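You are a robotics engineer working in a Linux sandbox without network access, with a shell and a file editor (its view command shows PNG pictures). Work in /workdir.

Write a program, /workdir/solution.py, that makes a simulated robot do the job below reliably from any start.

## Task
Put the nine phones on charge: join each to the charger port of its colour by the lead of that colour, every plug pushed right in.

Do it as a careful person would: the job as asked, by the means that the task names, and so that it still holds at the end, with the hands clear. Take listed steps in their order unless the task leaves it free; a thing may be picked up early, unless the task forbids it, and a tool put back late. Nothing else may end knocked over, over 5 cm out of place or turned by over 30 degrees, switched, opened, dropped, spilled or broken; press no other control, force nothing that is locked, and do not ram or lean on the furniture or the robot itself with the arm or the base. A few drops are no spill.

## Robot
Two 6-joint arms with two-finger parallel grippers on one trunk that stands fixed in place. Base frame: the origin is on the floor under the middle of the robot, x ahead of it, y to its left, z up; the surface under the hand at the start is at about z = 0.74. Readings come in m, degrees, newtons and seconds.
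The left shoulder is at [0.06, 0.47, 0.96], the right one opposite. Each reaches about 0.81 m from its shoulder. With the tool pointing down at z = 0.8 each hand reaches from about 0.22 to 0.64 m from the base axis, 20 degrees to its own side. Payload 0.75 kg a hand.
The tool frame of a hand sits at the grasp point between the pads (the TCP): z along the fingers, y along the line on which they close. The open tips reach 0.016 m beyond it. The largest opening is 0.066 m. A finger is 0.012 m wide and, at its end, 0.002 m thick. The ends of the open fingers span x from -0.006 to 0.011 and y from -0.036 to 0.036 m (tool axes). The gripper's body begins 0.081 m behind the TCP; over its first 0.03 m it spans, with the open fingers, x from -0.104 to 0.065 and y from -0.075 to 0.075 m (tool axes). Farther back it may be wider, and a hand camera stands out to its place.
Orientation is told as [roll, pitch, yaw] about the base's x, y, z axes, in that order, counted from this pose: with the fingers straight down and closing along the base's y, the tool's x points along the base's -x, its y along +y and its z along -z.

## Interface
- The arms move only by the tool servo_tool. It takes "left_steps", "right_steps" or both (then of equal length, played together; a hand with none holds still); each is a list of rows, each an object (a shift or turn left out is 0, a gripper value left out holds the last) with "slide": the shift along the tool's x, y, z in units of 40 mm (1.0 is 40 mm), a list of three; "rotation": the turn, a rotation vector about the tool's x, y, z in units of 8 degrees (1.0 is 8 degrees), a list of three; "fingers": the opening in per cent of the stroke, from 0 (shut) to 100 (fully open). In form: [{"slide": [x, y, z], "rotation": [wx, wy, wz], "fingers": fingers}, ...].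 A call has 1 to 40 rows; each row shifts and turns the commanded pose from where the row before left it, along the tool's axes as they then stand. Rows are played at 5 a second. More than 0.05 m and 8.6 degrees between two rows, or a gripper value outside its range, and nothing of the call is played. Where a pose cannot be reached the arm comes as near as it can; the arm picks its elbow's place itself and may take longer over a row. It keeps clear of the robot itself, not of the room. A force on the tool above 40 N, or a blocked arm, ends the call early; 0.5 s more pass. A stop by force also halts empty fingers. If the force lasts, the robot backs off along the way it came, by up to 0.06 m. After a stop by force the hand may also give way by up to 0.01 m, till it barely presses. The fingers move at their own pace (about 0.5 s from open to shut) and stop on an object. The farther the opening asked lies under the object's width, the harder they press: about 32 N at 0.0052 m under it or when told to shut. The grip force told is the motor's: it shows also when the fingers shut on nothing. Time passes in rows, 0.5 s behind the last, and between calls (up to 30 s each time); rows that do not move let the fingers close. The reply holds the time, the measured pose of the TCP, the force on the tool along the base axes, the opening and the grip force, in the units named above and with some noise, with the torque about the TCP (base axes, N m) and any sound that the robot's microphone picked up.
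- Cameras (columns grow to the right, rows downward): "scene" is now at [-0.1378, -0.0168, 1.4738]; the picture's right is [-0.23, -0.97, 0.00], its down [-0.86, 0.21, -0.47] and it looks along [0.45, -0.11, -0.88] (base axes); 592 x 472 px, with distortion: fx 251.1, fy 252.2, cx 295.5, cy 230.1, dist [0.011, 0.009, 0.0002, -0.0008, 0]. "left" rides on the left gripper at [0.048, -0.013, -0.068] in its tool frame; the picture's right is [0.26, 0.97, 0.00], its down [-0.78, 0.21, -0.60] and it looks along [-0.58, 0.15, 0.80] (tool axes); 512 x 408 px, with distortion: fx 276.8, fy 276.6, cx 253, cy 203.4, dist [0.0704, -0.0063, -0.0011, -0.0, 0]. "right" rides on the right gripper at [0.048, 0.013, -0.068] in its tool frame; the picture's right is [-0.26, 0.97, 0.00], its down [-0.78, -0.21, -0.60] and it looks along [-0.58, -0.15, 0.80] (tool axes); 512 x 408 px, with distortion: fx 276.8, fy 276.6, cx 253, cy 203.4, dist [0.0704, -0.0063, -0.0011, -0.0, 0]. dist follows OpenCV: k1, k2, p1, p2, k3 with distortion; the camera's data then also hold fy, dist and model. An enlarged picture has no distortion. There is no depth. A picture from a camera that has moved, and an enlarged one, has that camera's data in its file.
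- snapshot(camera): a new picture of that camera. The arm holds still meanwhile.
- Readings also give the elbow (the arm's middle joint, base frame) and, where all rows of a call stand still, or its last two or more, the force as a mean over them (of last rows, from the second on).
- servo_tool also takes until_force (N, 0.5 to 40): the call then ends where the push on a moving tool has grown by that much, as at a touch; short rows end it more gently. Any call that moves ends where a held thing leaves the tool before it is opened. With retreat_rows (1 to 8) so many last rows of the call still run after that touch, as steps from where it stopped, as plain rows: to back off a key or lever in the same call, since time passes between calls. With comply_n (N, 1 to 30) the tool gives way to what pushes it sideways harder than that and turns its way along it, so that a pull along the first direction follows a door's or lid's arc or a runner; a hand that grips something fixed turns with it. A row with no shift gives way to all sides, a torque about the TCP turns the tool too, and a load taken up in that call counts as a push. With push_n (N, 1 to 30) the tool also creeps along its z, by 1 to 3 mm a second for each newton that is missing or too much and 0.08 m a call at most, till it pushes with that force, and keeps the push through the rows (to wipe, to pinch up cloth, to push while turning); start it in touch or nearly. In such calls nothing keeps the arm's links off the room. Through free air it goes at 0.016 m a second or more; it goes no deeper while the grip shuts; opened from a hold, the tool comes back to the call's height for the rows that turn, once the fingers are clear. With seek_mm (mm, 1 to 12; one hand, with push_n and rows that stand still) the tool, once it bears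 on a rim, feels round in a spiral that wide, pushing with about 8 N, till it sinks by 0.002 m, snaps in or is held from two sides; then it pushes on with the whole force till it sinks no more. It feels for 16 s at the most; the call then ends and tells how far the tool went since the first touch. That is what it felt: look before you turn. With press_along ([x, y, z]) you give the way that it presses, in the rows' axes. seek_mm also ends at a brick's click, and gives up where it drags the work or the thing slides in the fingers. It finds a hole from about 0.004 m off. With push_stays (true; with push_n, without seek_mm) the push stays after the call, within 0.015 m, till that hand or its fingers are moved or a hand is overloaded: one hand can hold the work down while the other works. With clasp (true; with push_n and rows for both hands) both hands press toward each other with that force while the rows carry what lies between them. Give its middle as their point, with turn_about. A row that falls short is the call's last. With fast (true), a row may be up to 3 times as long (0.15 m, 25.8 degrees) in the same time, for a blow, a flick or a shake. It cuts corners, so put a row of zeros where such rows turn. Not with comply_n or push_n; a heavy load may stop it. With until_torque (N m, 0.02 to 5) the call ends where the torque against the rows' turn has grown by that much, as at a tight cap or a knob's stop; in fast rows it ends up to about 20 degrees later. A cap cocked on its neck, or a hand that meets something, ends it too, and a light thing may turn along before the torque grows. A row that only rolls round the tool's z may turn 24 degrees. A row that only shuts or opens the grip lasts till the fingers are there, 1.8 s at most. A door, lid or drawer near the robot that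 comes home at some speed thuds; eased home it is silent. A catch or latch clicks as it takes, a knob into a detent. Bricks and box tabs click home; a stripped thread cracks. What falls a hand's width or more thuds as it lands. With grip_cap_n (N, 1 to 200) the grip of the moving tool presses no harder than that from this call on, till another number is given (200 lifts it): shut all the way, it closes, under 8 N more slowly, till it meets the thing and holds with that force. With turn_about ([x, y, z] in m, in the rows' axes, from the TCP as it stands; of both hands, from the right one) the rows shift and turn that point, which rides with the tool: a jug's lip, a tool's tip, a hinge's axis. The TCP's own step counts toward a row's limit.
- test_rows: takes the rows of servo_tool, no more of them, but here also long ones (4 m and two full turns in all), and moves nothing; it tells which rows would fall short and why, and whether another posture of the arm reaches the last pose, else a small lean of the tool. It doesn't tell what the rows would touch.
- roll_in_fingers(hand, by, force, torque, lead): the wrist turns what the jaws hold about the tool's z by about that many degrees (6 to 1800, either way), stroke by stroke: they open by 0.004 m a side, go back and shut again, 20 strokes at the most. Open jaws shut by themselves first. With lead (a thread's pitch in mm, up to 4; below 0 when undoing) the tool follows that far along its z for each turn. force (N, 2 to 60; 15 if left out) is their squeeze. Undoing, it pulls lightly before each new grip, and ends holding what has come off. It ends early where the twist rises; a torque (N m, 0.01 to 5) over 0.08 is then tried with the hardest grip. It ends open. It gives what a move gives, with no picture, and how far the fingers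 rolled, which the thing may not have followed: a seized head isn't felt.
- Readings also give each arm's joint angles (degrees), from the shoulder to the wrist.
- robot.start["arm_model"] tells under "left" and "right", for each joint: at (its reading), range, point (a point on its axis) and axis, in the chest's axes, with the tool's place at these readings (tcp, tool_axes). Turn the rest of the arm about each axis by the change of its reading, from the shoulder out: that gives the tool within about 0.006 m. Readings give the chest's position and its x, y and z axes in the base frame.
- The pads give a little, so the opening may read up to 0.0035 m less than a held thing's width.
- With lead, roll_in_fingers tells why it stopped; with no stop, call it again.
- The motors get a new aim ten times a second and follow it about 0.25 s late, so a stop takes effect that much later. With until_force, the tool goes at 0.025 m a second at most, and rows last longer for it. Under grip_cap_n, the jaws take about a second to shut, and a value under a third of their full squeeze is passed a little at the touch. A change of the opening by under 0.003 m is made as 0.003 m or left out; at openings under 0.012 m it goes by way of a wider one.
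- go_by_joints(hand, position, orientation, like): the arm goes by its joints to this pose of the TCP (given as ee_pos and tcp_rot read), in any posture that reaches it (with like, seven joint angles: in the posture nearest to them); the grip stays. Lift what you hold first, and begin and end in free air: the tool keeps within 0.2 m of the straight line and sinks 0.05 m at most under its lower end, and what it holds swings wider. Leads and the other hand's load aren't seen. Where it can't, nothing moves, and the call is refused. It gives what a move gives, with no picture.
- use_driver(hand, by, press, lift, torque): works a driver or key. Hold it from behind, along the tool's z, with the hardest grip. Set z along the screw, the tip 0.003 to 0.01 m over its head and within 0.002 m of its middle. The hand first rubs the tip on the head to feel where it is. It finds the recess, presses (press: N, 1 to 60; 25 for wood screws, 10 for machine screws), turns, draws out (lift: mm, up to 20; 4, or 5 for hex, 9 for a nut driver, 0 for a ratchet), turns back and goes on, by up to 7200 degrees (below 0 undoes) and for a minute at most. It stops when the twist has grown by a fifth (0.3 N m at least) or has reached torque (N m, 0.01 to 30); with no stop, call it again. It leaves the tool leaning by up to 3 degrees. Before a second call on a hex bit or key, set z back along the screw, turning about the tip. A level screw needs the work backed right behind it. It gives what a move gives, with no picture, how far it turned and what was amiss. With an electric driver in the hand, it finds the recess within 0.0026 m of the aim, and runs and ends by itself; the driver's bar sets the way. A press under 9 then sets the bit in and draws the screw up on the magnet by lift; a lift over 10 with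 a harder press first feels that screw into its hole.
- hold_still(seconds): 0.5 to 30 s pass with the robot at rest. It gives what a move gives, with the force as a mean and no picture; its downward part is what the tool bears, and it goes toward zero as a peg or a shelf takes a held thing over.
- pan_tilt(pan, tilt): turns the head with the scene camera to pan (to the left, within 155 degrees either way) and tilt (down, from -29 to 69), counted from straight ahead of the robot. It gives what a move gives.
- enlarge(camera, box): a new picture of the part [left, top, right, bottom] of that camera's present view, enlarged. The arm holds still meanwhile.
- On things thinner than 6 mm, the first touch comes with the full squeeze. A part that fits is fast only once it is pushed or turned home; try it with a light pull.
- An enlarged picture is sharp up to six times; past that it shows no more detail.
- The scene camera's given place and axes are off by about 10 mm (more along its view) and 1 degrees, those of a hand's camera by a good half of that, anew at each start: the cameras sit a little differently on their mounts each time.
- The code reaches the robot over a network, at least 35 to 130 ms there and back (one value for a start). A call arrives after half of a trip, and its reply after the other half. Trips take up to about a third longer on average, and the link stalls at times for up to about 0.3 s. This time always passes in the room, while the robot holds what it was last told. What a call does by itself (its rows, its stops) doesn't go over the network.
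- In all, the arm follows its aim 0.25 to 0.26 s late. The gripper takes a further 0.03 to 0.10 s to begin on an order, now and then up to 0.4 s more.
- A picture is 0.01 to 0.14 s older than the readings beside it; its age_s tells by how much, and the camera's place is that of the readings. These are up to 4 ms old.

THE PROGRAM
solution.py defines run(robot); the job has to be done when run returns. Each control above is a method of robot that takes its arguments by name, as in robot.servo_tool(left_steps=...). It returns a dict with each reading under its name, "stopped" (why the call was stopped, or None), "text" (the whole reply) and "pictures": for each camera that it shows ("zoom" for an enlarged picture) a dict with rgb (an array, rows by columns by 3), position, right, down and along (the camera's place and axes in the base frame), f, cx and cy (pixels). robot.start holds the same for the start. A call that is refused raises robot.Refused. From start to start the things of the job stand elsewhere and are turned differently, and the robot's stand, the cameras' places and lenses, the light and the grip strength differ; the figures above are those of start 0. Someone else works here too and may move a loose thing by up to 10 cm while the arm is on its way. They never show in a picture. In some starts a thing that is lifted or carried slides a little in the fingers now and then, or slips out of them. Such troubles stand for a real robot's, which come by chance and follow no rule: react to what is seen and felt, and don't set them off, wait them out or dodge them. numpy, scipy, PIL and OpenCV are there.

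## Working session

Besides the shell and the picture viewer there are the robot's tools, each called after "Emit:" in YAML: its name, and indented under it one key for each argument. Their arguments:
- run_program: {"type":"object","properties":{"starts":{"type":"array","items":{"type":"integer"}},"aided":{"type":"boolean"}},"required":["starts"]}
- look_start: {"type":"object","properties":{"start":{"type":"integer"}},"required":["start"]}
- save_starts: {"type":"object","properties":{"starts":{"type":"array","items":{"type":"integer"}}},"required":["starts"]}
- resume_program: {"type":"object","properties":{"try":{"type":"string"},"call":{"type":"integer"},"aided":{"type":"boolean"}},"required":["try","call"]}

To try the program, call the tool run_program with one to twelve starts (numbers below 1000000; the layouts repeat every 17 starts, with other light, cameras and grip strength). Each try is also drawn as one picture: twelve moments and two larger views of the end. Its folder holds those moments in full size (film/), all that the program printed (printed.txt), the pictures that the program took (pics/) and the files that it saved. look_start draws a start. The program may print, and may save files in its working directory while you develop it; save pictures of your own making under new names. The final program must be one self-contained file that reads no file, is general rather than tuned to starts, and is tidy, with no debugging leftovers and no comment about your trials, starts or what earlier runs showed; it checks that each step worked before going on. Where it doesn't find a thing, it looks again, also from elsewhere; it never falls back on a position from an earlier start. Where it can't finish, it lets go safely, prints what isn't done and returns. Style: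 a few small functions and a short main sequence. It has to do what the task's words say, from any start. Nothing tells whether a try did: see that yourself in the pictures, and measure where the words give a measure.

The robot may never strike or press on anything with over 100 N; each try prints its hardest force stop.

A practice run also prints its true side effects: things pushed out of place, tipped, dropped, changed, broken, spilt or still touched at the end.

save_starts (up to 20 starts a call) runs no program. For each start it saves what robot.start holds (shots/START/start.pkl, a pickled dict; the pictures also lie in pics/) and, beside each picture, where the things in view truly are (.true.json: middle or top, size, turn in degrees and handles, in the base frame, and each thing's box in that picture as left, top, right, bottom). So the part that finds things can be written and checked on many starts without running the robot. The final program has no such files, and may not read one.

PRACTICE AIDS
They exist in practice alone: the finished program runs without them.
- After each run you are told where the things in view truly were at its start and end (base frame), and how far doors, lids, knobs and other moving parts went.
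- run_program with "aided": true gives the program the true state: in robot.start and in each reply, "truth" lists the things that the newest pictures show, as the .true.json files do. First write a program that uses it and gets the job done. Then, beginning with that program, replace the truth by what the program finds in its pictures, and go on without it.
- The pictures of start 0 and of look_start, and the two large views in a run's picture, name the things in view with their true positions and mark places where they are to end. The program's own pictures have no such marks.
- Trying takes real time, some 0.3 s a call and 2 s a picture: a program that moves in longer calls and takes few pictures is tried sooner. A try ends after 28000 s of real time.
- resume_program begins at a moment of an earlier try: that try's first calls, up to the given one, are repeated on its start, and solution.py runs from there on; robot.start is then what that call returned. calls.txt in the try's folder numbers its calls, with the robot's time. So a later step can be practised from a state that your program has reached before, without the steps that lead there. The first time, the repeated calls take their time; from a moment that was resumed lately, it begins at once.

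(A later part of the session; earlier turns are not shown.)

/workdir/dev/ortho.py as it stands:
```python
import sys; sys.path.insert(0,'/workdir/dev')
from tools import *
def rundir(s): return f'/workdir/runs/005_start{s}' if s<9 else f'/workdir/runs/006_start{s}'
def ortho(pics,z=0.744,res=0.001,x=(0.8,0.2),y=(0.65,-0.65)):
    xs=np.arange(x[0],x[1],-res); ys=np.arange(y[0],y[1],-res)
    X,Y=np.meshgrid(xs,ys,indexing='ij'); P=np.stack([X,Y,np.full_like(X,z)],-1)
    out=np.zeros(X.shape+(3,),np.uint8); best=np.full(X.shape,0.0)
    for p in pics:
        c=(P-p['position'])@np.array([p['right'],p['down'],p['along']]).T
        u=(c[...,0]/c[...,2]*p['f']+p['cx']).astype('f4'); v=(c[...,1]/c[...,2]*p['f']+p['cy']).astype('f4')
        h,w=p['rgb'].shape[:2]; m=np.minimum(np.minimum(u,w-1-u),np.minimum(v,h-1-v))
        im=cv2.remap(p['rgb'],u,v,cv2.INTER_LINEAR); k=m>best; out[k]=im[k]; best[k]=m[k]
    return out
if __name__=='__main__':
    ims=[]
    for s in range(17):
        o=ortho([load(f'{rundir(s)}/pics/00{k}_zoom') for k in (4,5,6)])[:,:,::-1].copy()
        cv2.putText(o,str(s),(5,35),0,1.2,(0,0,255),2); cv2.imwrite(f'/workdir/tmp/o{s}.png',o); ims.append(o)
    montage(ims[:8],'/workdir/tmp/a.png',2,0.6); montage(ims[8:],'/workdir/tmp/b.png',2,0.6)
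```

```bash
cd /workdir; cat src/h_job.py; cat dev/a53.py; cat dev/ed.py
```

```text
# ---------------------------------------------------------------- the job

# The work goes from left to right, each lead's large plug first: its small one then lies flat, on the free side.
FRONT = 0.27   # half the width of the strip before the charger, which the joined leads need
STEPS = 16     # after so many steps on one lead, the others come first
# Where a lead's large plug may be laid down: before the charger, or on either side of the station.
SPOTS = [(x * MM, y * MM) for x in range(-90, 241, 30) for y in range(-480, 541, 15) if x < -40 or not -285 < y < 330]


def before_port(colour, kind, aside=0.03):
    """Where a plug waits on the table for its port."""
    return lying(kind, -0.048, port_place(colour, kind)[1, 3] - aside - SPAN * (kind is SMALL))


def upside_down(plugs):
    """Whether a lead lies with its small plug to the left of its large one."""
    return len(plugs) == 2 and difference(plugs[LARGE], plugs[SMALL])[1] > 0.015 and plugs[LARGE][:3, 0] @ plugs[SMALL][:3, 0] > 0.3


class Job:
    def __init__(self, robot):
        self.left, self.right = self.hands = [Hand(robot, side) for side in ("left", "right")]
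        self.seats, self.known = {}, {}   # the plugs that are in, and the grips worked out for spots on the table
        self.snags = Counter()            # how often each thing was tried in vain
        self.patience = 50                # how many more troubles are borne
        self.false_alarms = 0             # plugs heard to come out, though all were seen to be in
        self.troubles = Trouble, robot.Refused, ValueError, cv2.error   # the last two come of pictures with nothing to fit
        self.scene = Scene(robot)

    @property
    def middle(self):
        """The strip before the charger that both hands reach."""
        return -0.11 - self.right.station[1, 3], 0.05 - self.right.station[1, 3]

    def find_station(self):
        for hand in self.hands:
            hand.park()
            hand.anchor(hand.goal)
        self.scene.find_station()

    def calibrate(self, hand):
        self.clear_hands()
        hand.find_fingers(self.scene.station)
        hand.calibrate(self.scene.station)

    def clear_hands(self, working=None):
        for hand in self.hands:
            if hand is not working:
                hand.park()

    def survey(self):
        self.clear_hands()
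        self.scene.survey(self.seats)

    def loose(self, colour):
        return [kind for kind in (LARGE, SMALL) if (colour, kind) not in self.seats]

    def note_seat(self, colour, kind, seat):
        """Note that a plug is in, or with None that it is not."""
        self.seats = {plug: seat for plug, seat in {**self.seats, (colour, kind): seat}.items() if seat}
        boxes = [port_place(*plug)[:3, 3] + np.array([[-32, -8, -21], [0, 8, 4]]) * MM for plug in self.seats]
        self.left.obstacles = self.right.obstacles = np.array([*STATION, *boxes])

    def plugs_out(self):
        """By the sounds, how many of the plugs noted as in have come out again."""
        return max(0, len(self.seats) - sum(hand.snaps - hand.pops for hand in self.hands) - self.false_alarms)

    def search(self, colour):
        """Look for a lead's plugs with the hands' cameras, over the whole table."""
        for hand in self.hands:
            self.clear_hands(hand)
            for x, y in ((-0.08, 0.08), (-0.08, 0.3), (0.12, 0.34), (0.28, 0.34)):
                middle = apply(hand.station, (x, y * hand.sign, 0.004 - PORT_HEIGHT))
                pose = hand.eased(hand_pose(middle + (-0.08, 0, 0.2), 10))
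                if hand.strain(pose) < np.inf:
                    hand.travel(pose)
                    plugs = best_plugs(hand.blobs(colour, middle, 0.15), self.loose(colour))
                    if plugs:
                        return {kind: inv(hand.station) @ pose for kind, pose in plugs.items()}
        raise Trouble("the %s lead is not in view" % NAMES[colour])

    def locate(self, colour):
        """Where the loose plugs of a lead lie; a lead that is all loose may show no more than its cable."""
        self.survey()
        plugs = self.scene.plugs(colour, self.loose(colour))
        if not plugs and (len(self.loose(colour)) == 1 or next(self.scene.cable(colour), None) is None):
            plugs = self.search(colour)
        say('locate', NAMES[colour], {k.name: (p[:2, 3] * 1e3, round(np.degrees(heading_of(p)))) for k, p in plugs.items()}) #DBG
        return plugs

    def table_grips(self, kind, place):
        return {**self.left.table_grips(kind, place), **self.right.table_grips(kind, place)}

    def port_grips(self, colour, kind):
        return {**self.left.port_grips(colour, kind), **self.right.port_grips(colour, kind)}

    def spot_grips(self, kind, place):
        """The grips with which a thing can be laid down here with ease."""
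        key = kind, place.round(3).tobytes()
            self.known[key] = {(hand, lean): cost for (hand, lean), cost in self.table_grips(kind, place).items()
                               if hand.strain(hand.station @ place @ grip_pose(kind, lean)) < 1}

    def handles(self, colour, kind, place):
        """What each grip on a plug costs; it counts against the grip if cables lie close or it has failed before."""
        extra = self.scene.hemmed(colour, kind, place) + 2 * self.snags[colour, kind]
        return {grip: cost + extra + self.snags[colour, kind, grip] for grip, cost in self.table_grips(kind, place).items()}

    def pick(self, colour, kind, place, wanted):
        hand, lean = grip = cheapest(common(self.handles(colour, kind, place), wanted))
        self.clear_hands(hand)
        self.snags.update([(colour, kind), (colour, kind, grip)])
        if kind is CABLE:
            hand.pick_cable(colour, place, lean)
        else:
            hand.pick(colour, kind, place, lean, wanted)
        self.snags[colour, kind] = self.snags[colour, LARGE] = 0
        self.snags[colour, kind, grip] -= 1
        return hand

    def takers(self, colour):
        """The hands that can bring a lead to its port; the right one can always pass it on."""
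        costs = self.port_grips(colour, LARGE)
        return {hand for (hand, _), cost in costs.items() if cost < max(2, min(costs.values()) + 0.1)} | {self.right}

    def way_on(self, x, y, wanted, takers, strip):
        """What it costs to go on from a lead whose large plug lies here, if that strip before the charger is needed first."""
        grips = self.spot_grips(LARGE, lying(LARGE, x, y))
        if not any(hand in takers for hand, _ in grips):
            return 60
        if strip is None:
            return min(common(grips, wanted).values(), default=12)
        return min(common(grips, wanted).values(), default=4) + 6 * (abs(y) < FRONT) + 25 * (strip[0] - 0.025 < y < FRONT + 0.03)

    def holds_on(self, colour, plugs):
        """The ways to take a lead up: the cost, the kind and place of the hold, and where that is to lie from the large plug's spot.

        The cable serves where the large plug is hard to get at, and to turn over a lead that lies upside down."""
        holds = [(0, LARGE, plugs[LARGE], frame())] if LARGE in plugs and not upside_down(plugs) else []
        for rank, place in enumerate(self.scene.cable(colour)):
            holds += [(3 + rank / 3, CABLE, place @ frame(turn=turn * Z), frame(BEND, (turn + (upside_down(plugs) - 0.5) * np.pi) * Z))
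                      for turn in (0, np.pi)]
        return holds

    def best_spot(self, colour, kind, handles, offset, strip=None):
        """Where best to lay the hold on a lead that is taken with one of these grips, or None."""
        wanted = self.port_grips(colour, LARGE)
        takers = self.takers(colour) if strip else {hand for hand, _ in wanted}
        taken = min([port_place(*plug)[1, 3] - 0.07 for plug in self.seats], default=1)
        spots = [(x, y) for x, y in SPOTS if handles and not taken < y < FRONT + 0.03]
        best = np.inf, None
        for least, x, y in sorted((self.scene.crowding(colour, x, y) + abs(x + 0.06) * 2 + abs(y) * 2, x, y) for x, y in spots):
            goal = lying(kind, x, y) @ offset
            ways = common(handles, self.spot_grips(kind, goal)) if least < best[0] else {}
            if ways:
                cost = least + min(ways.values()) + self.way_on(x, y, wanted, takers, strip)
                best = min(best, (cost, goal), key=lambda option: option[0])
        return best[1]

    def plan_relay(self, colour, plugs, strip):
        """The kind and place of the hold by which to take a lead, and where to lay that."""
        holds = [(extra, self.handles(colour, kind, place), kind, place, offset)
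                 for extra, kind, place, offset in self.holds_on(colour, plugs)]
        for _, handles, kind, place, offset in sorted(holds, key=lambda hold: hold[0] + min(hold[1].values(), default=np.inf)):
            goal = self.best_spot(colour, kind, handles, offset, strip)
            if goal is not None:
                say('relay', NAMES[colour], strip and np.round(strip, 2), kind.name, 'FLIP' * bool(upside_down(plugs)), place[:2, 3] * 1e3, round(np.degrees(heading_of(place))), '->', goal[:2, 3] * 1e3, round(np.degrees(heading_of(goal)))) #DBG
                return kind, place, goal
        raise Trouble("no hand can take the %s lead" % NAMES[colour])

    def check_carry(self, hand, colour):
        hand.check_grip(colour)
        if self.plugs_out():
            raise Trouble("the %s lead has pulled out a plug" % NAMES[colour])

    def relay(self, colour, plugs, strip=None):
        """Lay a lead somewhere better: outside that strip, or else within reach of a hand that can plug it in."""
        kind, place, goal = self.plan_relay(colour, plugs, strip)
        hand = self.pick(colour, kind, place, self.spot_grips(kind, goal))
        hand.carry(goal)
        self.check_carry(hand, colour)
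        hand.set_down(goal)

    def in_reach(self, colour, plugs):
        takers = self.takers(colour)
        return any(hand in takers for kind, plug in plugs.items() for hand, _ in self.table_grips(kind, plug))

    def park_lead(self, colour, strip):
        """Lay a lead outside a strip before the charger, where it needs no handing over from left to right any more."""
        for _ in range(4):
            plugs = self.locate(colour)
            if self.in_reach(colour, plugs) and colour not in self.scene.lying_in(strip):
                return
            self.relay(colour, plugs, strip)

    def clear(self, strip, but):
        """Park the loose leads that reach into a strip before the charger."""
        self.survey()
        for colour in self.scene.lying_in(strip):
            if colour != but and len(self.loose(colour)) == 2 and self.snags[colour, "parking"] < 3:
                self.snags[colour, "parking"] += 1
                self.park_lead(colour, strip)
                self.snags[colour, "parking"] = 0

    def sort_leads(self):
        """While the middle is free, pass to the right hand the leads whose ports only it can reach."""
        self.survey()
        for colour in range(9):
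            if not self.in_reach(colour, self.scene.plugs(colour, self.loose(colour))):
                self.clear(self.middle, colour)
                self.park_lead(colour, self.middle)

    def lay_before_port(self, hand, colour, back=0.0):
        """Let the held lead down before its ports, till its small plug is seen to lie on the free side."""
        place = shifted(before_port(colour, LARGE, hand.aside(colour) * MM), -back * X)
        for margin in (0.03, 0.05, 0.08):
            hand.carry(place, margin)
            self.check_carry(hand, colour)
            self.scene.survey(self.seats, [place[1, 3]])
            if self.scene.shows_right_of(colour, place[1, 3] - 0.04):
                return hand
            say('CROSSED') #DBG
        self.snags.update([(colour, "crossed")] + 4 * [(colour, LARGE, (hand, hand.lean))])
        if self.snags[colour, "crossed"] < 3:
            raise Trouble("the %s lead lies crossed" % NAMES[colour])
        return hand

    def fetch_lead(self, colour):
        """Take a loose lead by its large plug and bring it before its ports."""
        y, wanted = port_place(colour, LARGE)[1, 3], self.port_grips(colour, LARGE)
        self.clear((min(y - 0.145, self.middle[0]), y + 0.02), colour)
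        for bearable in (6, 6, 7, 10, 20):
            plugs = self.locate(colour)
            handles = self.handles(colour, LARGE, plugs[LARGE]) if LARGE in plugs and not upside_down(plugs) else {}
            if min(common(handles, wanted).values(), default=np.inf) < bearable:
                return self.lay_before_port(self.pick(colour, LARGE, plugs[LARGE], wanted), colour)
            self.relay(colour, plugs)
        raise Trouble("the %s lead cannot be brought to its port" % NAMES[colour])

    def fetch_end(self, colour, kind):
        """Take the loose plug of a lead whose other end is in, and raise it to its port's height."""
        home, wanted = before_port(colour, kind), self.port_grips(colour, kind)
        self.snags[colour, "end"] += 1
        place = self.locate(colour)[kind]
        if not common(self.table_grips(kind, place), wanted):
            hand = self.pick(colour, kind, place, self.table_grips(kind, home))
            hand.move(hand.eased(shifted(hand.pose, 0.03 * Z)), shifted(hand.station @ home @ inv(hand.held), 0.03 * Z), step=0.02)
            hand.set_down(home)
            place = home
        hand = self.pick(colour, kind, place, wanted)
        hand.home, self.snags[colour, "end"] = home, 0
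        hand.move(hand.eased(shifted(hand.pose, (-0.005, 0, port_place(colour, kind)[2, 3] + PORT_HEIGHT))), step=0.02)
        return hand

    def regrip(self, colour, kind, plug):
        """Take hold of a plug that is in its port."""
        hand, lean, _ = self.seats[colour, kind]
        self.clear_hands(hand)
        hand.hover(kind, plug, lean)
        hand.home = before_port(colour, kind)
        hand.grasp(colour, kind, plug, lean)
        return hand

    def verify(self, colour, kind, trusting=True):
        """Look whether a plug is in its seat; one that is half out is pushed again."""
        hand, _, seat = self.seats[colour, kind]
        plug = hand.find_seated(colour, kind, seat, trusting)
        if plug is None:
            say('GONE', plug_name(colour, kind), trusting) #DBG
            self.note_seat(colour, kind, None)
        elif difference(seat, plug)[0] < -3.5 * MM:
            say('AJAR', plug_name(colour, kind)) #DBG
            self.regrip(colour, kind, plug).press(seat, (0, 0))
            hand.let_go()

    def verify_all(self):
        """If a plug was heard to come out, look at those that were in till it is found."""
        for trusting in (True, False):
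            for (colour, kind), (hand, lean, seat) in reversed(self.seats.items()):
                if self.plugs_out():
                    self.clear_hands(hand)
                    hand.hover(kind, seat, lean)
                    self.verify(colour, kind, trusting)
        self.false_alarms += self.plugs_out()

    def push_in(self, hand, colour):
        kind = hand.kind
        self.note_seat(colour, kind, hand.insert(colour))
        hand.let_go()
        self.verify(colour, kind)

    def lay_anew(self, colour):
        """Take out the large plug of a lead whose small one cannot be taken up, and lay that lead again, farther back.

        A small plug is never pulled: its phone would come along."""
        seat, self.snags[colour, "end"] = self.seats[colour, LARGE].pose, 0
        hand = self.regrip(colour, LARGE, seat)
        hand.pull_out(seat)
        self.note_seat(colour, LARGE, None)
        hand.move(hand.eased(hand.pose_for(seat, (-25, -70, 0))), step=0.02)
        self.push_in(self.lay_before_port(hand, colour, 0.025), colour)

    def next_lead(self):
        """The leftmost lead that is not joined, or None. One that goes on failing is left for the end, and then given up."""
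        waiting = [colour for colour in range(9) if self.loose(colour) and self.snags[colour, "steps"] < 2 * STEPS]
        return min(waiting, key=lambda colour: self.snags[colour, "steps"] >= STEPS, default=None) if self.patience else None

    def work_on(self, colour):
        """Do the next step that a lead needs."""
        say('=== JOIN', NAMES[colour], self.left.reply['time'], self.right.reply['time']) #DBG
        loose = self.loose(colour)
        self.snags[colour, "steps"] += 1
        if len(loose) == 2:
            self.push_in(self.fetch_lead(colour), colour)
        elif loose == [SMALL] and self.snags[colour, "end"] >= 3:
            self.lay_anew(colour)
        else:
            self.push_in(self.fetch_end(colour, *loose), colour)

    def attempt(self, step, *arguments, tries=5):
        """Do a step; after trouble, clear the hands away and begin it again. Tells whether it was done."""
        for _ in range(min(tries, self.patience)):
            try:
                step(*arguments)
                return True
            except self.troubles as trouble:
                say('TROUBLE', trouble) #DBG
                print("Trouble: %s." % trouble)
                self.patience -= 1
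                self.withdraw()
        return False

    def withdraw(self):
        for hand in self.hands * 2:
            with suppress(*self.troubles):
                hand.withdraw()

    def report(self):
        for colour, kind in PLUGS:
            if (colour, kind) not in self.seats:
                print("Not done: %s is not in its port." % plug_name(colour, kind))
        if self.plugs_out():
            print("Not done: a plug was heard to come out again.")


def run(robot):
    job = Job(robot)
    if job.attempt(job.find_station) and all(job.attempt(job.calibrate, hand) for hand in job.hands):
        job.attempt(job.sort_leads)
        for colour in iter(job.next_lead, None):
            job.attempt(job.work_on, colour, tries=1)
            job.attempt(job.verify_all)
    job.withdraw()
    job.report()
"""a53.py RUN call colour nseated: replay a survey and list blobs"""
import sys, pickle, cv2, numpy as np
import lib; from lib import *
np.set_printoptions(precision=2,suppress=True)
def replay(run, call, seated, log=None):
    log=log or pickle.load(open(f'/workdir/runs/{run}/log.pkl','rb'))['log']
    pics=[e for e in log if e['tag']=='pic' and e['cam']=='scene']
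    def shot(e): return {**e['pic'],'rgb':cv2.imdecode(e['pic']['rgb'],1)[:,:,::-1]}
    it=iter(pics)
    class R:
        def pan_tilt(s,**k): pass
        def snapshot(s,**k): return {'pictures':{'scene':shot(next(it))}}
        def enlarge(s,**k): return {'pictures':{'zoom':shot(next(it))}}
    S=Scene(R()); S.find_station()
    it=iter([e for e in pics if call-2<=e['call']<=call]); S.survey(seated); return S
if __name__=='__main__':
    run,call,colour,n=sys.argv[1],*map(int,sys.argv[2:5])
    S=replay(run,call,PLUGS[:n]); print(S.station[:3,3],np.degrees(heading_of(S.station)))
    for b in find_plugs(S.view,colour,S.open): print({k.name:(round(s,2),p[:2,3]*1e3,round(np.degrees(heading_of(p)))) for k,(s,p) in b.items()})
    im=np.clip(S.view.rgb*120,0,255).astype('u1')[:,:,::-1]
    m=((S.view.labels==colour)&S.open); im2=(im*(0.35+0.65*S.open[...,None])).astype('u1'); im2[m]=(255,0,255)
    crop=lambda i:cv2.resize(i[::-1,::-1][230:480,400:820],None,fx=2.3,fy=2.3,interpolation=cv2.INTER_NEAREST)
    cv2.imwrite('/workdir/tmp/a.png',np.hstack([crop(im),crop(im2)]))
def sub(path, old, new, count=1):
    path='/workdir/src/'+path
    s=open(path).read(); assert old in s, (path, old); open(path,'w').write(s.replace(old,new,count))
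def cut(path, a, b, new):
    path='/workdir/src/'+path
    s=open(path).read(); i=s.index(a); j=s.index(b,i) if b else len(s); open(path,'w').write(s[:i]+new+s[j:])
```

View /workdir/tmp/end.png

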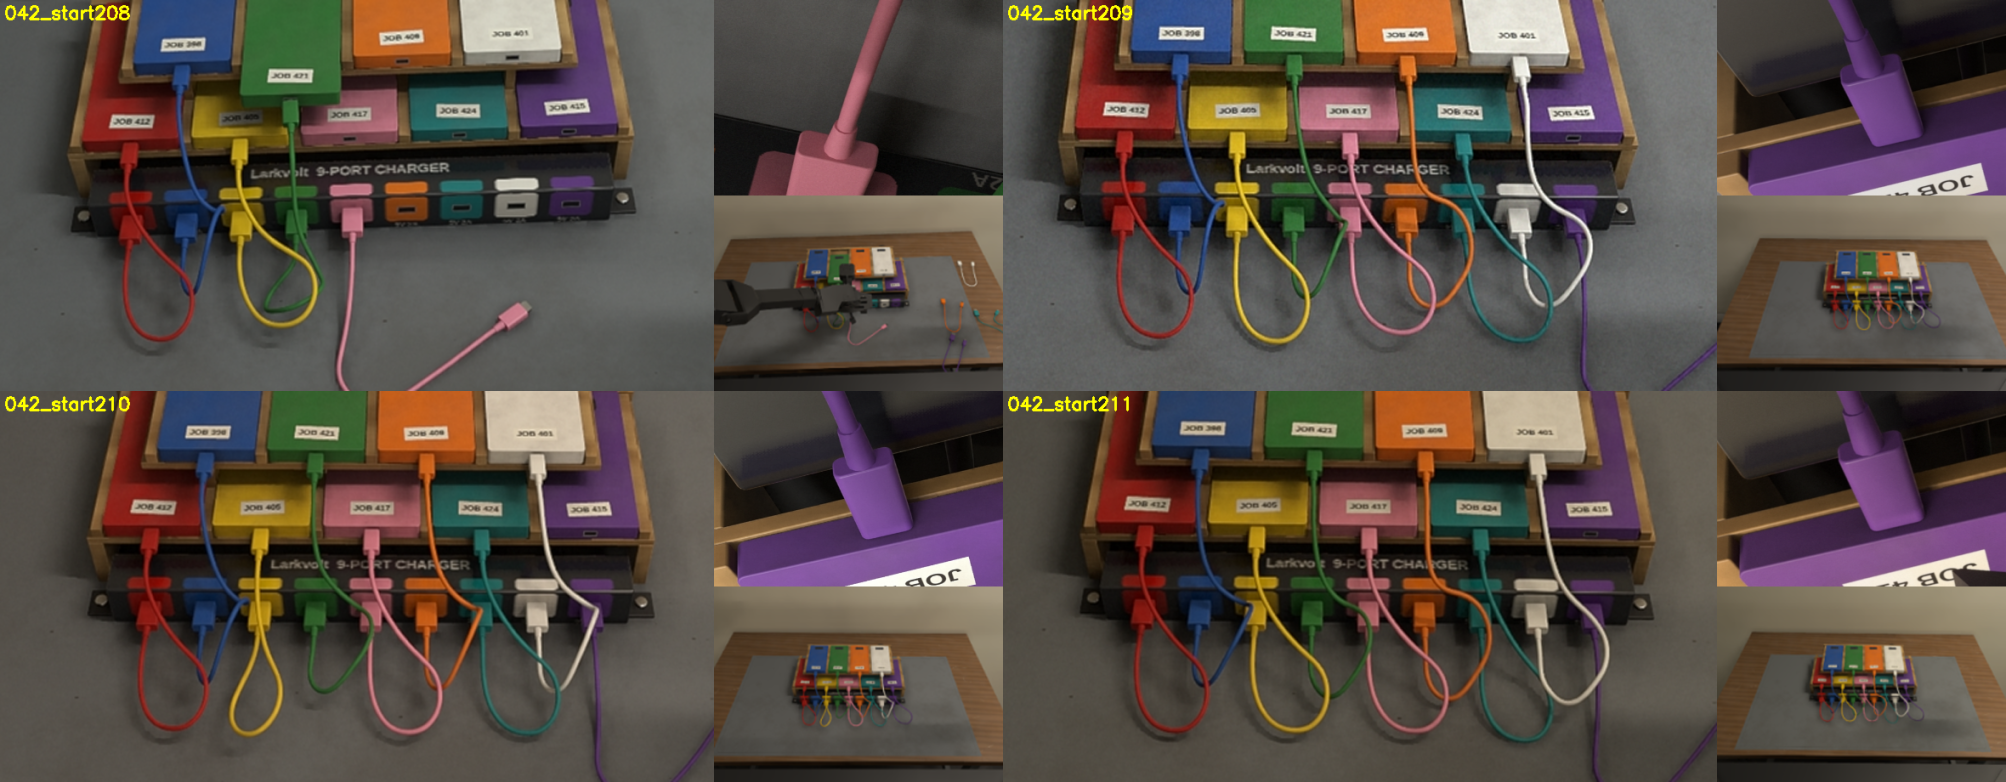

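```bash
cd /workdir; ls runs/042_start208; grep -n "JOIN\|TROUBLE\|locate\|  pick\|IN \|pull" runs/042_start208/log.txt | tail -50 | cut -c1-170; cat dev/a41.py; cat dev/mock.py | head -70
```

```text
calls.txt
film
film.png
log.pkl
log.txt
pics
printed.txt
solution.py
311:637 === JOIN pink 708.7 756.2
312:641 locate pink {'small plug': (array([-14.07,   0.  ]), 0)}
317:646 TROUBLE the pink small plug is not where it was
318:647 === JOIN pink 773.1 761.5
319:650 locate pink {'small plug': (array([-14.07,   0.  ]), 0)}
324:655 TROUBLE the pink small plug is not where it was
325:656 === JOIN pink 784.3 761.5
326:659 locate pink {'small plug': (array([-14.07,   0.  ]), 0)}
329:663 TROUBLE the pink small plug is not where it was
330:664 === JOIN pink 795.1 761.5
333:676    pull 5 [ 7.91 -0.11  0.76] 0
334:677    pull 9 [ 7.52 -0.14  0.8 ] 0
335:678    pull 13 [ 4.91 -0.13  1.01] 0
337:679    pull 17 [-46.75  30.83  -5.7 ] 1
355:707    IN [9.79 0.11 0.81] [-0.3  0. ] 0.8
357:710 === JOIN pink 795.1 850.3
358:714 locate pink {'small plug': (array([-14.07,   0.  ]), 0)}
361:718 TROUBLE the pink small plug is not where it was
362:719 === JOIN pink 866.6 855.5
363:722 locate pink {'small plug': (array([-14.07,   0.  ]), 0)}
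366:726 TROUBLE the pink small plug is not where it was
367:727 === JOIN pink 877.8 855.5
368:730 locate pink {'small plug': (array([-14.07,   0.  ]), 0)}
373:735 TROUBLE the pink small plug is not where it was
374:736 === JOIN pink 889.4 855.5
377:748    pull 5 [ 8.46 -0.37  3.73] 1
378:749    pull 9 [ 8.27 -0.46  3.79] 1
379:750    pull 13 [ 6.35 -0.16  3.84] 1
381:751    pull 17 [-52.07  35.87  -0.77] 2
398:778    IN [9.02 0.23 0.21] [-0.3  0. ] 0.0
400:781 === JOIN pink 889.4 943.1
401:785 locate pink {'small plug': (array([-14.07,   0.  ]), 0)}
406:790 TROUBLE the pink small plug is not where it was
407:791 === JOIN pink 959.7 948.4
408:794 locate pink {'small plug': (array([-14.07,   0.  ]), 0)}
413:799 TROUBLE the pink small plug is not where it was
414:800 === JOIN pink 971.1 948.4
415:803 locate pink {'small plug': (array([-14.07,   0.  ]), 0)}
420:808 TROUBLE the pink small plug is not where it was
421:809 === JOIN pink 982.6 948.4
424:819    pull 5 [7.75 0.16 0.95] 2
425:820    pull 9 [ 6.78 -0.23  1.  ] 2
427:821    pull 13 [-38.15  27.22  -3.91] 3
445:849    IN [8.8  0.76 0.49] [-0.3  0. ] -0.2
447:852 === JOIN pink 982.6 1034.0
448:856 locate pink {'small plug': (array([-14.07,   0.  ]), 0)}
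451:860 TROUBLE the pink small plug is not where it was
452:861 === JOIN pink 1050.0 1039.3
453:864 locate pink {'small plug': (array([-14.07,   0.  ]), 0)}
458:869 TROUBLE the pink small plug is not where it was
"""a41.py run:call ... [y0=] [w=] crops of surveys"""
import sys, pickle, glob, cv2, numpy as np
from tools import montage
ims=[]; o=dict(y0=150,w=620,x0=120,h=440,cols=3,scale=1); cache={}
for a in sorted(sys.argv[1:],key=lambda a:"=" not in a):
    if '=' in a: k,v=a.split('='); o[k]=float(v) if k=='scale' else int(v); continue
    if '_' in a: run=a; continue
    if run not in cache: cache[run]=[e for e in pickle.load(open(f'/workdir/runs/{run}/log.pkl','rb'))['log'] if e['tag']=='survey']
    e=min(cache[run],key=lambda e:abs(e['call']-int(a)))
    im=cv2.imdecode(e['rgb'],1)[o['x0']:o['x0']+o['h'],o['y0']:o['y0']+o['w']].copy(); im=np.clip(im*1.15,0,255).astype('u1'); cv2.putText(im,run[-7:]+' %d'%e['call'],(3,22),0,.6,(0,255,255),2); ims.append(im)
montage(ims,'/workdir/tmp/a.png',o['cols'],o['scale'])
"""kinematic mock of the whole job on the saved surveys"""
import sys, pickle, json, time
import lib; from lib import *
from tools import load
from ortho import rundir
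np.set_printoptions(precision=2,suppress=True,linewidth=200)
VERB='-v' in sys.argv
def test(s, seed=0):
    rng=np.random.default_rng(s+100*seed); out=[]
    lib.say=lambda *a: (out.append(' '.join(map(str,a))), VERB and print(*a))
    start=pickle.load(open(f'/workdir/shots/{s}/start.pkl','rb'))
    class R: Refused=KeyError
    R.start=start
    shots=[load(f'{rundir(s)}/pics/00{k}_zoom') for k in (4,5,6)]
    c=Camera(None,'scene',shots[1]); c.balance(Picture(shots[1],camera_pose(shots[1]),c.grey),grid(np.arange(.3,.42,.004),np.arange(-.2,.2,.004),TABLE))
    S=Scene.__new__(Scene); S.tile=lambda y: Picture(shots[TILES.index(y)],camera_pose(shots[TILES.index(y)]),c.grey)
    S.station=find_station([S.tile(y) for y in TILES],(.3,-.5),(.7,.5))[1]; S.survey(set())
    P={k:S.plugs(k,[LARGE,SMALL]) for k in range(9)}
    truth={t['name']:t for t in json.load(open(f'/workdir/shots/{s}/pics/000_scene.true.json'))['things']}
    d=np.median([np.array(truth[NAMES[k]+' large plug']['centre'])-apply(S.station@P[k][LARGE],LARGE.middle) for k in range(9) if NAMES[k]+' large plug' in truth and LARGE in P[k]],0)
    station=frame(S.station[:3,3]+d*[1,1,0])
    S.survey=lambda *a: None; S.shows_right_of=lambda *a: True; R.hold_still=lambda **k: None; S.plugs=lambda k,kinds: {a:b for a,b in P[k].items() if a in kinds}
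    st=dict(t=0,room=1,relays=0,ins=[])
    def play(self,path,opening=None):
        st['t']+=.2*len(self.rows(path))+.65
        for q in path:
            T=self.chain.forward(q-self.lead(0))[0]
            r=min(clearance(apply(inv(self.station)@T,GRIPPER[np.abs(GRIPPER[:,1])>.02]),STATION),clearance(apply(T,GRIPPER),FOOT)) if self.station is not None else 1
            if r<.003: st.setdefault('where',{}).setdefault((sys._getframe(2).f_code.co_name,sys._getframe(3).f_code.co_name,self.side,self.kind and self.kind.name,self.lean,'foot' if clearance(apply(T,GRIPPER),FOOT)<.003 else 'st'),((inv(self.station)@T)[:3,3]*1e3).round().tolist()+[round(r*1e3,1)])
            st['room']=min(r,st['room'])
        self.aim=path[-1]; self.q=self.goal
        if opening is not None: self.width=opening if opening else st['kind'].width-.0012
    if not hasattr(Arm,'read0'): Arm.read0=Arm.read
    Arm.read=lambda self,r: r and self.read0(r)
    Hand.play=play; Hand.learn=lambda *a:None; Hand.anchor=lambda *a:None
    Hand.fingers=lambda self,o:(play(self,[self.aim]*5,o))
    Hand.look=lambda *a:None
    def spot(self,colour,kind,guess): st['kind']=kind; st['colour']=colour; return self.station@P[colour][kind]
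    Hand.spot=spot; lib.fit_plug=lambda pic,c,k,b,*a,**kw:(b[0],1); Hand.measure=lambda s,c,k,p,*a:(p,1)
    def top_view(self,m,reach):
        st['kind']=CABLE; V=R(); V.points=np.tile(m,(30,1)); V.labels=np.full(30,st['colour']); return V
    Hand.top_view=top_view
    def pick_cable(self,colour,*a): st['colour']=colour; PICKC(self,colour,*a)
    Hand.pick_cable=pick_cable
    Hand.sight_port=lambda self,c,port,*a: port
    def paint(k,x,y):
        S.leads[S.leads==k]=-1; m=np.zeros(S.leads.shape,np.uint8)
        pts=S.view.index([[x+.005,y,0],[x-.135,y,0],[x-.135,y-.04,0],[x-.02,y-.075,0]])[:,::-1].astype(np.int32)
        cv2.polylines(m,[pts],False,1,4); S.leads[m>0]=k
    def set_down(self,place,old=SETDOWN):
        kind,k=self.kind,st['colour']; old(self,place); st['relays']+=1
        x,y=place[:2,3]
        if (k,LARGE) in J.seats: P[k][SMALL]=place; return
        x,y=(x,y)-BEND[:2]*(kind is CABLE); P[k]={LARGE:lying(LARGE,x,y),SMALL:lying(SMALL,x-.025,y-.07)@frame(turn=-.5*Z)}; paint(k,x,y)
    Hand.set_down=set_down
    def press(self,port,aim):
        for f in FORCES[:5]: self.push(self.pose_for(port,8*X),X,f)
        k=st['colour']; y=port_place(k,LARGE)[1,3]
        lean=np.degrees(np.arctan2(self.pose[0,2],-self.pose[2,2])); st['ins'].append('%s%d/%d'%(self.side[0],round(lean),self.aside(k)))
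        if self.kind is LARGE: P[k][SMALL]=lying(SMALL,-.065,y-.08-self.aside(k)*MM*.9)@frame(turn=-.75*Z)
        S.leads[S.leads==k]=-1
        return True
    Hand.press=lambda *a:(press(*a),0)
    J=Job.__new__(Job); J.left,J.right=J.hands=[Hand(R,x) for x in ('left','right')]
    J.seats,J.known,J.snags,J.scene,J.patience={},{},Counter(),S,40; J.false_alarms=99; J.troubles=(Trouble,)
    for h in J.hands: h.station=station.copy(); h.chain.offsets=rad(rng.normal(size=6)*[.4,.4,.4,3,1.5,2.5]); h.park()
    t0=time.time()
    J.attempt(J.sort_leads)
    for k in iter(J.next_lead,None): J.attempt(J.work_on,k,tries=1)
    print(s,station[:2,3],'seated',len(J.seats),'relays',st['relays'],'t %d cpu %d room %.0f'%(st['t'],time.time()-t0,st['room']*1e3),' '.join(st['ins']))
```

```bash
cd /workdir/dev; python a41.py 042_start208 y0=380 w=460 x0=150 h=330 cols=3 scale=1.3 560 600 641 714 785 856; sed -n 255,345p ../runs/042_start208/log.txt | cut -c1-150
```

```text
549    spot 0.86 [-1.54 -2.06 -1.59]
549   pick left 30 [-59.16 -76.7  -19.32] [  0.25  -0.55 -39.79]
551    fit 0.99 [-0.37 -0.33  0.99 -0.25  0.58 -0.  ]
556    at grip [ 0.1  -0.74  0.98  0.11  0.08 -0.02] [4.8, -10.0, -4.5]
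561    held 0.95 [ 0.33  0.06  0.16 -0.06  0.36  0.02] 0.011
561    viewpoint (-20, -4, 0) 6.0
563    port 1.0 0.73 [-0.43 -0.65  0.72  0.16 -0.01 -0.  ] nose [-20.26  -1.88  -1.3 ]
563    viewpoint (-13, -4, 0) 6.0
565    port 1.0 0.86 [-0.59 -0.06  0.24  0.09  0.01 -0.  ] nose [-11.72  -4.74   1.59]
569      gap 4 [-6.21 -1.   -1.65]
570      gap 2 [-1.82 -0.59  0.75]
571      gap 0 [-1.36 -1.7  -0.21]
572      gap 0 [-0.96 -1.98 -0.23]
573      gap 0 [-1.03 -1.83 -0.28]
574    press 5 [ 0.56 -1.56 -0.11] [-16.0, 10.6, 0.4] 7
575    press 9 [ 0.78 -1.52 -0.21] [-19.4, 12.7, 1.2] 7
576    press 13 [ 0.88 -1.42 -0.21] [-14.6, 3.6, 1.3] 7
577 MISSED [ 1.72 -1.61 -0.28] [0.3 0. ] 0.6
579      gap 4 [-5.06 -1.33  0.34]
580      gap 2 [-1.93  0.04  0.08]
581      gap 0 [-1.37 -1.39  0.11]
582      gap 0 [-1.37 -1.39  0.11]
583      gap 0 [-1.27 -1.46  0.1 ]
584    press 5 [-0.29 -1.39  0.08] [-11.5, 8.7, 0.9] 7
585    press 9 [ 0.76 -1.25  0.12] [-18.1, 10.7, 1.6] 7
586    press 13 [ 1.14 -1.13  0.09] [-23.1, 12.3, 0.3] 7
587    press 17 [ 2.85 -0.9   0.2 ] [-19.0, 5.7, 0.7] 7
588   TEXT 699.2 heard: snap
588    press 21 [ 6.28 -0.08  1.84] [-25.8, 8.7, -0.2] 8
589    press 25 [ 6.41 -0.21  0.14] [-30.0, 12.5, -0.7] 8
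590    IN [ 6.29 -0.74 -0.09] [0.3 0. ] -0.2
593    fit 0.97 [-0.62 -0.46  0.73 -0.07 -0.86  0.61]
593 === JOIN pink 704.4 608.4
600 locate pink {'large plug': (array([ 215.95, -293.  ]), 0), 'small plug': (array([ 191.03, -377.83]), -36)}
603    fit 1.0 [ 2.04  0.96 -2.24 -0.14  3.99  0.28]
603    spot 0.88 [-6.93  9.49 -2.24]
603   pick right 30 [ 209.11 -283.44  -19.22] [ 0.09  3.99 -6.26]
605    fit 1.0 [ 0.35 -0.09  0.12 -0.2   0.69 -0.14]
609    at grip [ 0.5   0.17  1.19 -0.05  0.17  0.19] [-11.0, -4.7, 2.2]
617    held 0.99 [-0.03  0.03 -1.87 -0.07 -0.68 -0.73] 0.0148
617    viewpoint (-20, 4, 0) 6.0
619    port 1.0 1.0 [ 0.7   1.33 -0.81 -0.06 -0.01  0.01] nose [-18.01   1.12  -1.08]
619    viewpoint (-13, 4, -2) 6.0
621    port 1.0 0.93 [ 0.45 -0.09 -0.32 -0.15  0.01  0.02] nose [-13.35   4.57  -0.98]
625      gap 4 [-3.15 -0.12 -0.3 ]
626      gap 2 [-2.54 -0.86 -0.96]
627      gap 0 [-0.46  0.13  0.37]
628    press 5 [ 2.72 -0.31 -0.26] [-12.3, -14.3, 2.4] 0
629    press 9 [ 4.35  0.36 -0.38] [-13.5, -8.5, 1.3] 0
630    press 13 [ 5.88  0.62 -0.34] [-21.7, -16.7, 1.9] 0
631    press 17 [ 6.16  0.72 -0.48] [-20.2, -8.1, 2.4] 0
632   TEXT 750.1 heard: snap
632    press 21 [10.59  0.36 -0.33] [-19.4, -4.9, -2.3] 1
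633    press 25 [10.92  0.68 -0.67] [-22.6, -5.4, 4.8] 1
634    IN [10.52  0.19 -0.17] [-0.3  0. ] 1.5
637    fit 0.85 [-0.49  0.1   0.54 -0.9   0.29 -0.42]
637 === JOIN pink 708.7 756.2
641 locate pink {'small plug': (array([-14.07,   0.  ]), 0)}
644    fit 0.47 [ 4.79 -2.16 -8.63  0.19 20.62 -5.73]
644    spot 0.58 [10.79 -1.15 -8.63]
646    fit 0.43 [  8.92   0.71 -12.01   0.9   20.63   2.59]
646    spot 0.55 [ 14.74   4.68 -12.01]
646 TROUBLE the pink small plug is not where it was
647 === JOIN pink 773.1 761.5
650 locate pink {'small plug': (array([-14.07,   0.  ]), 0)}
653    fit 0.47 [ 2.41 -3.09 -6.11 -4.01 22.14 -7.37]
653    spot 0.57 [ 9.41 -2.08 -6.11]
655    fit 0.45 [ 4.96  0.02 -6.42 -0.13 20.42 -6.17]
655    spot 0.58 [11.88  4.59 -6.42]
655 TROUBLE the pink small plug is not where it was
656 === JOIN pink 784.3 761.5
659 locate pink {'small plug': (array([-14.07,   0.  ]), 0)}
663    fit 0.45 [  7.26   1.94 -10.05   0.57  23.73   3.89]
663    spot 0.58 [ 12.97   6.74 -10.05]
663 TROUBLE the pink small plug is not where it was
664 === JOIN pink 795.1 761.5
667    fit 0.82 [-0.38  0.1   0.94 -0.69  0.26 -0.52]
673    at grip [-1.08 -0.9  -0.83 -0.   -0.3  -0.13] [-5.5, -10.2, 3.4]
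676    pull 5 [ 7.91 -0.11  0.76] 0
677    pull 9 [ 7.52 -0.14  0.8 ] 0
678    pull 13 [ 4.91 -0.13  1.01] 0
679   TEXT 814.1 heard: pop
679    pull 17 [-46.75  30.83  -5.7 ] 1
688    held 1.0 [ 0.93  0.03 -0.17  0.03  0.35 -0.23] 0.0148
688    viewpoint (-20, 4, 0) 6.0
690    port 1.0 0.93 [-0.23  0.45  0.24 -0.09  0.01  0.  ] nose [-19.8    4.26  -0.15]
690    viewpoint (-13, 4, -2) 6.0
692    port 1.0 0.93 [-0.37  0.13  0.12 -0.1   0.03  0.01] nose [-11.55   4.71  -2.81]
696      gap 4 [-3.2   0.04 -0.57]
697      gap 2 [-3.4  -1.4  -2.44]
698      gap 0 [-1.18  0.56  0.23]
```

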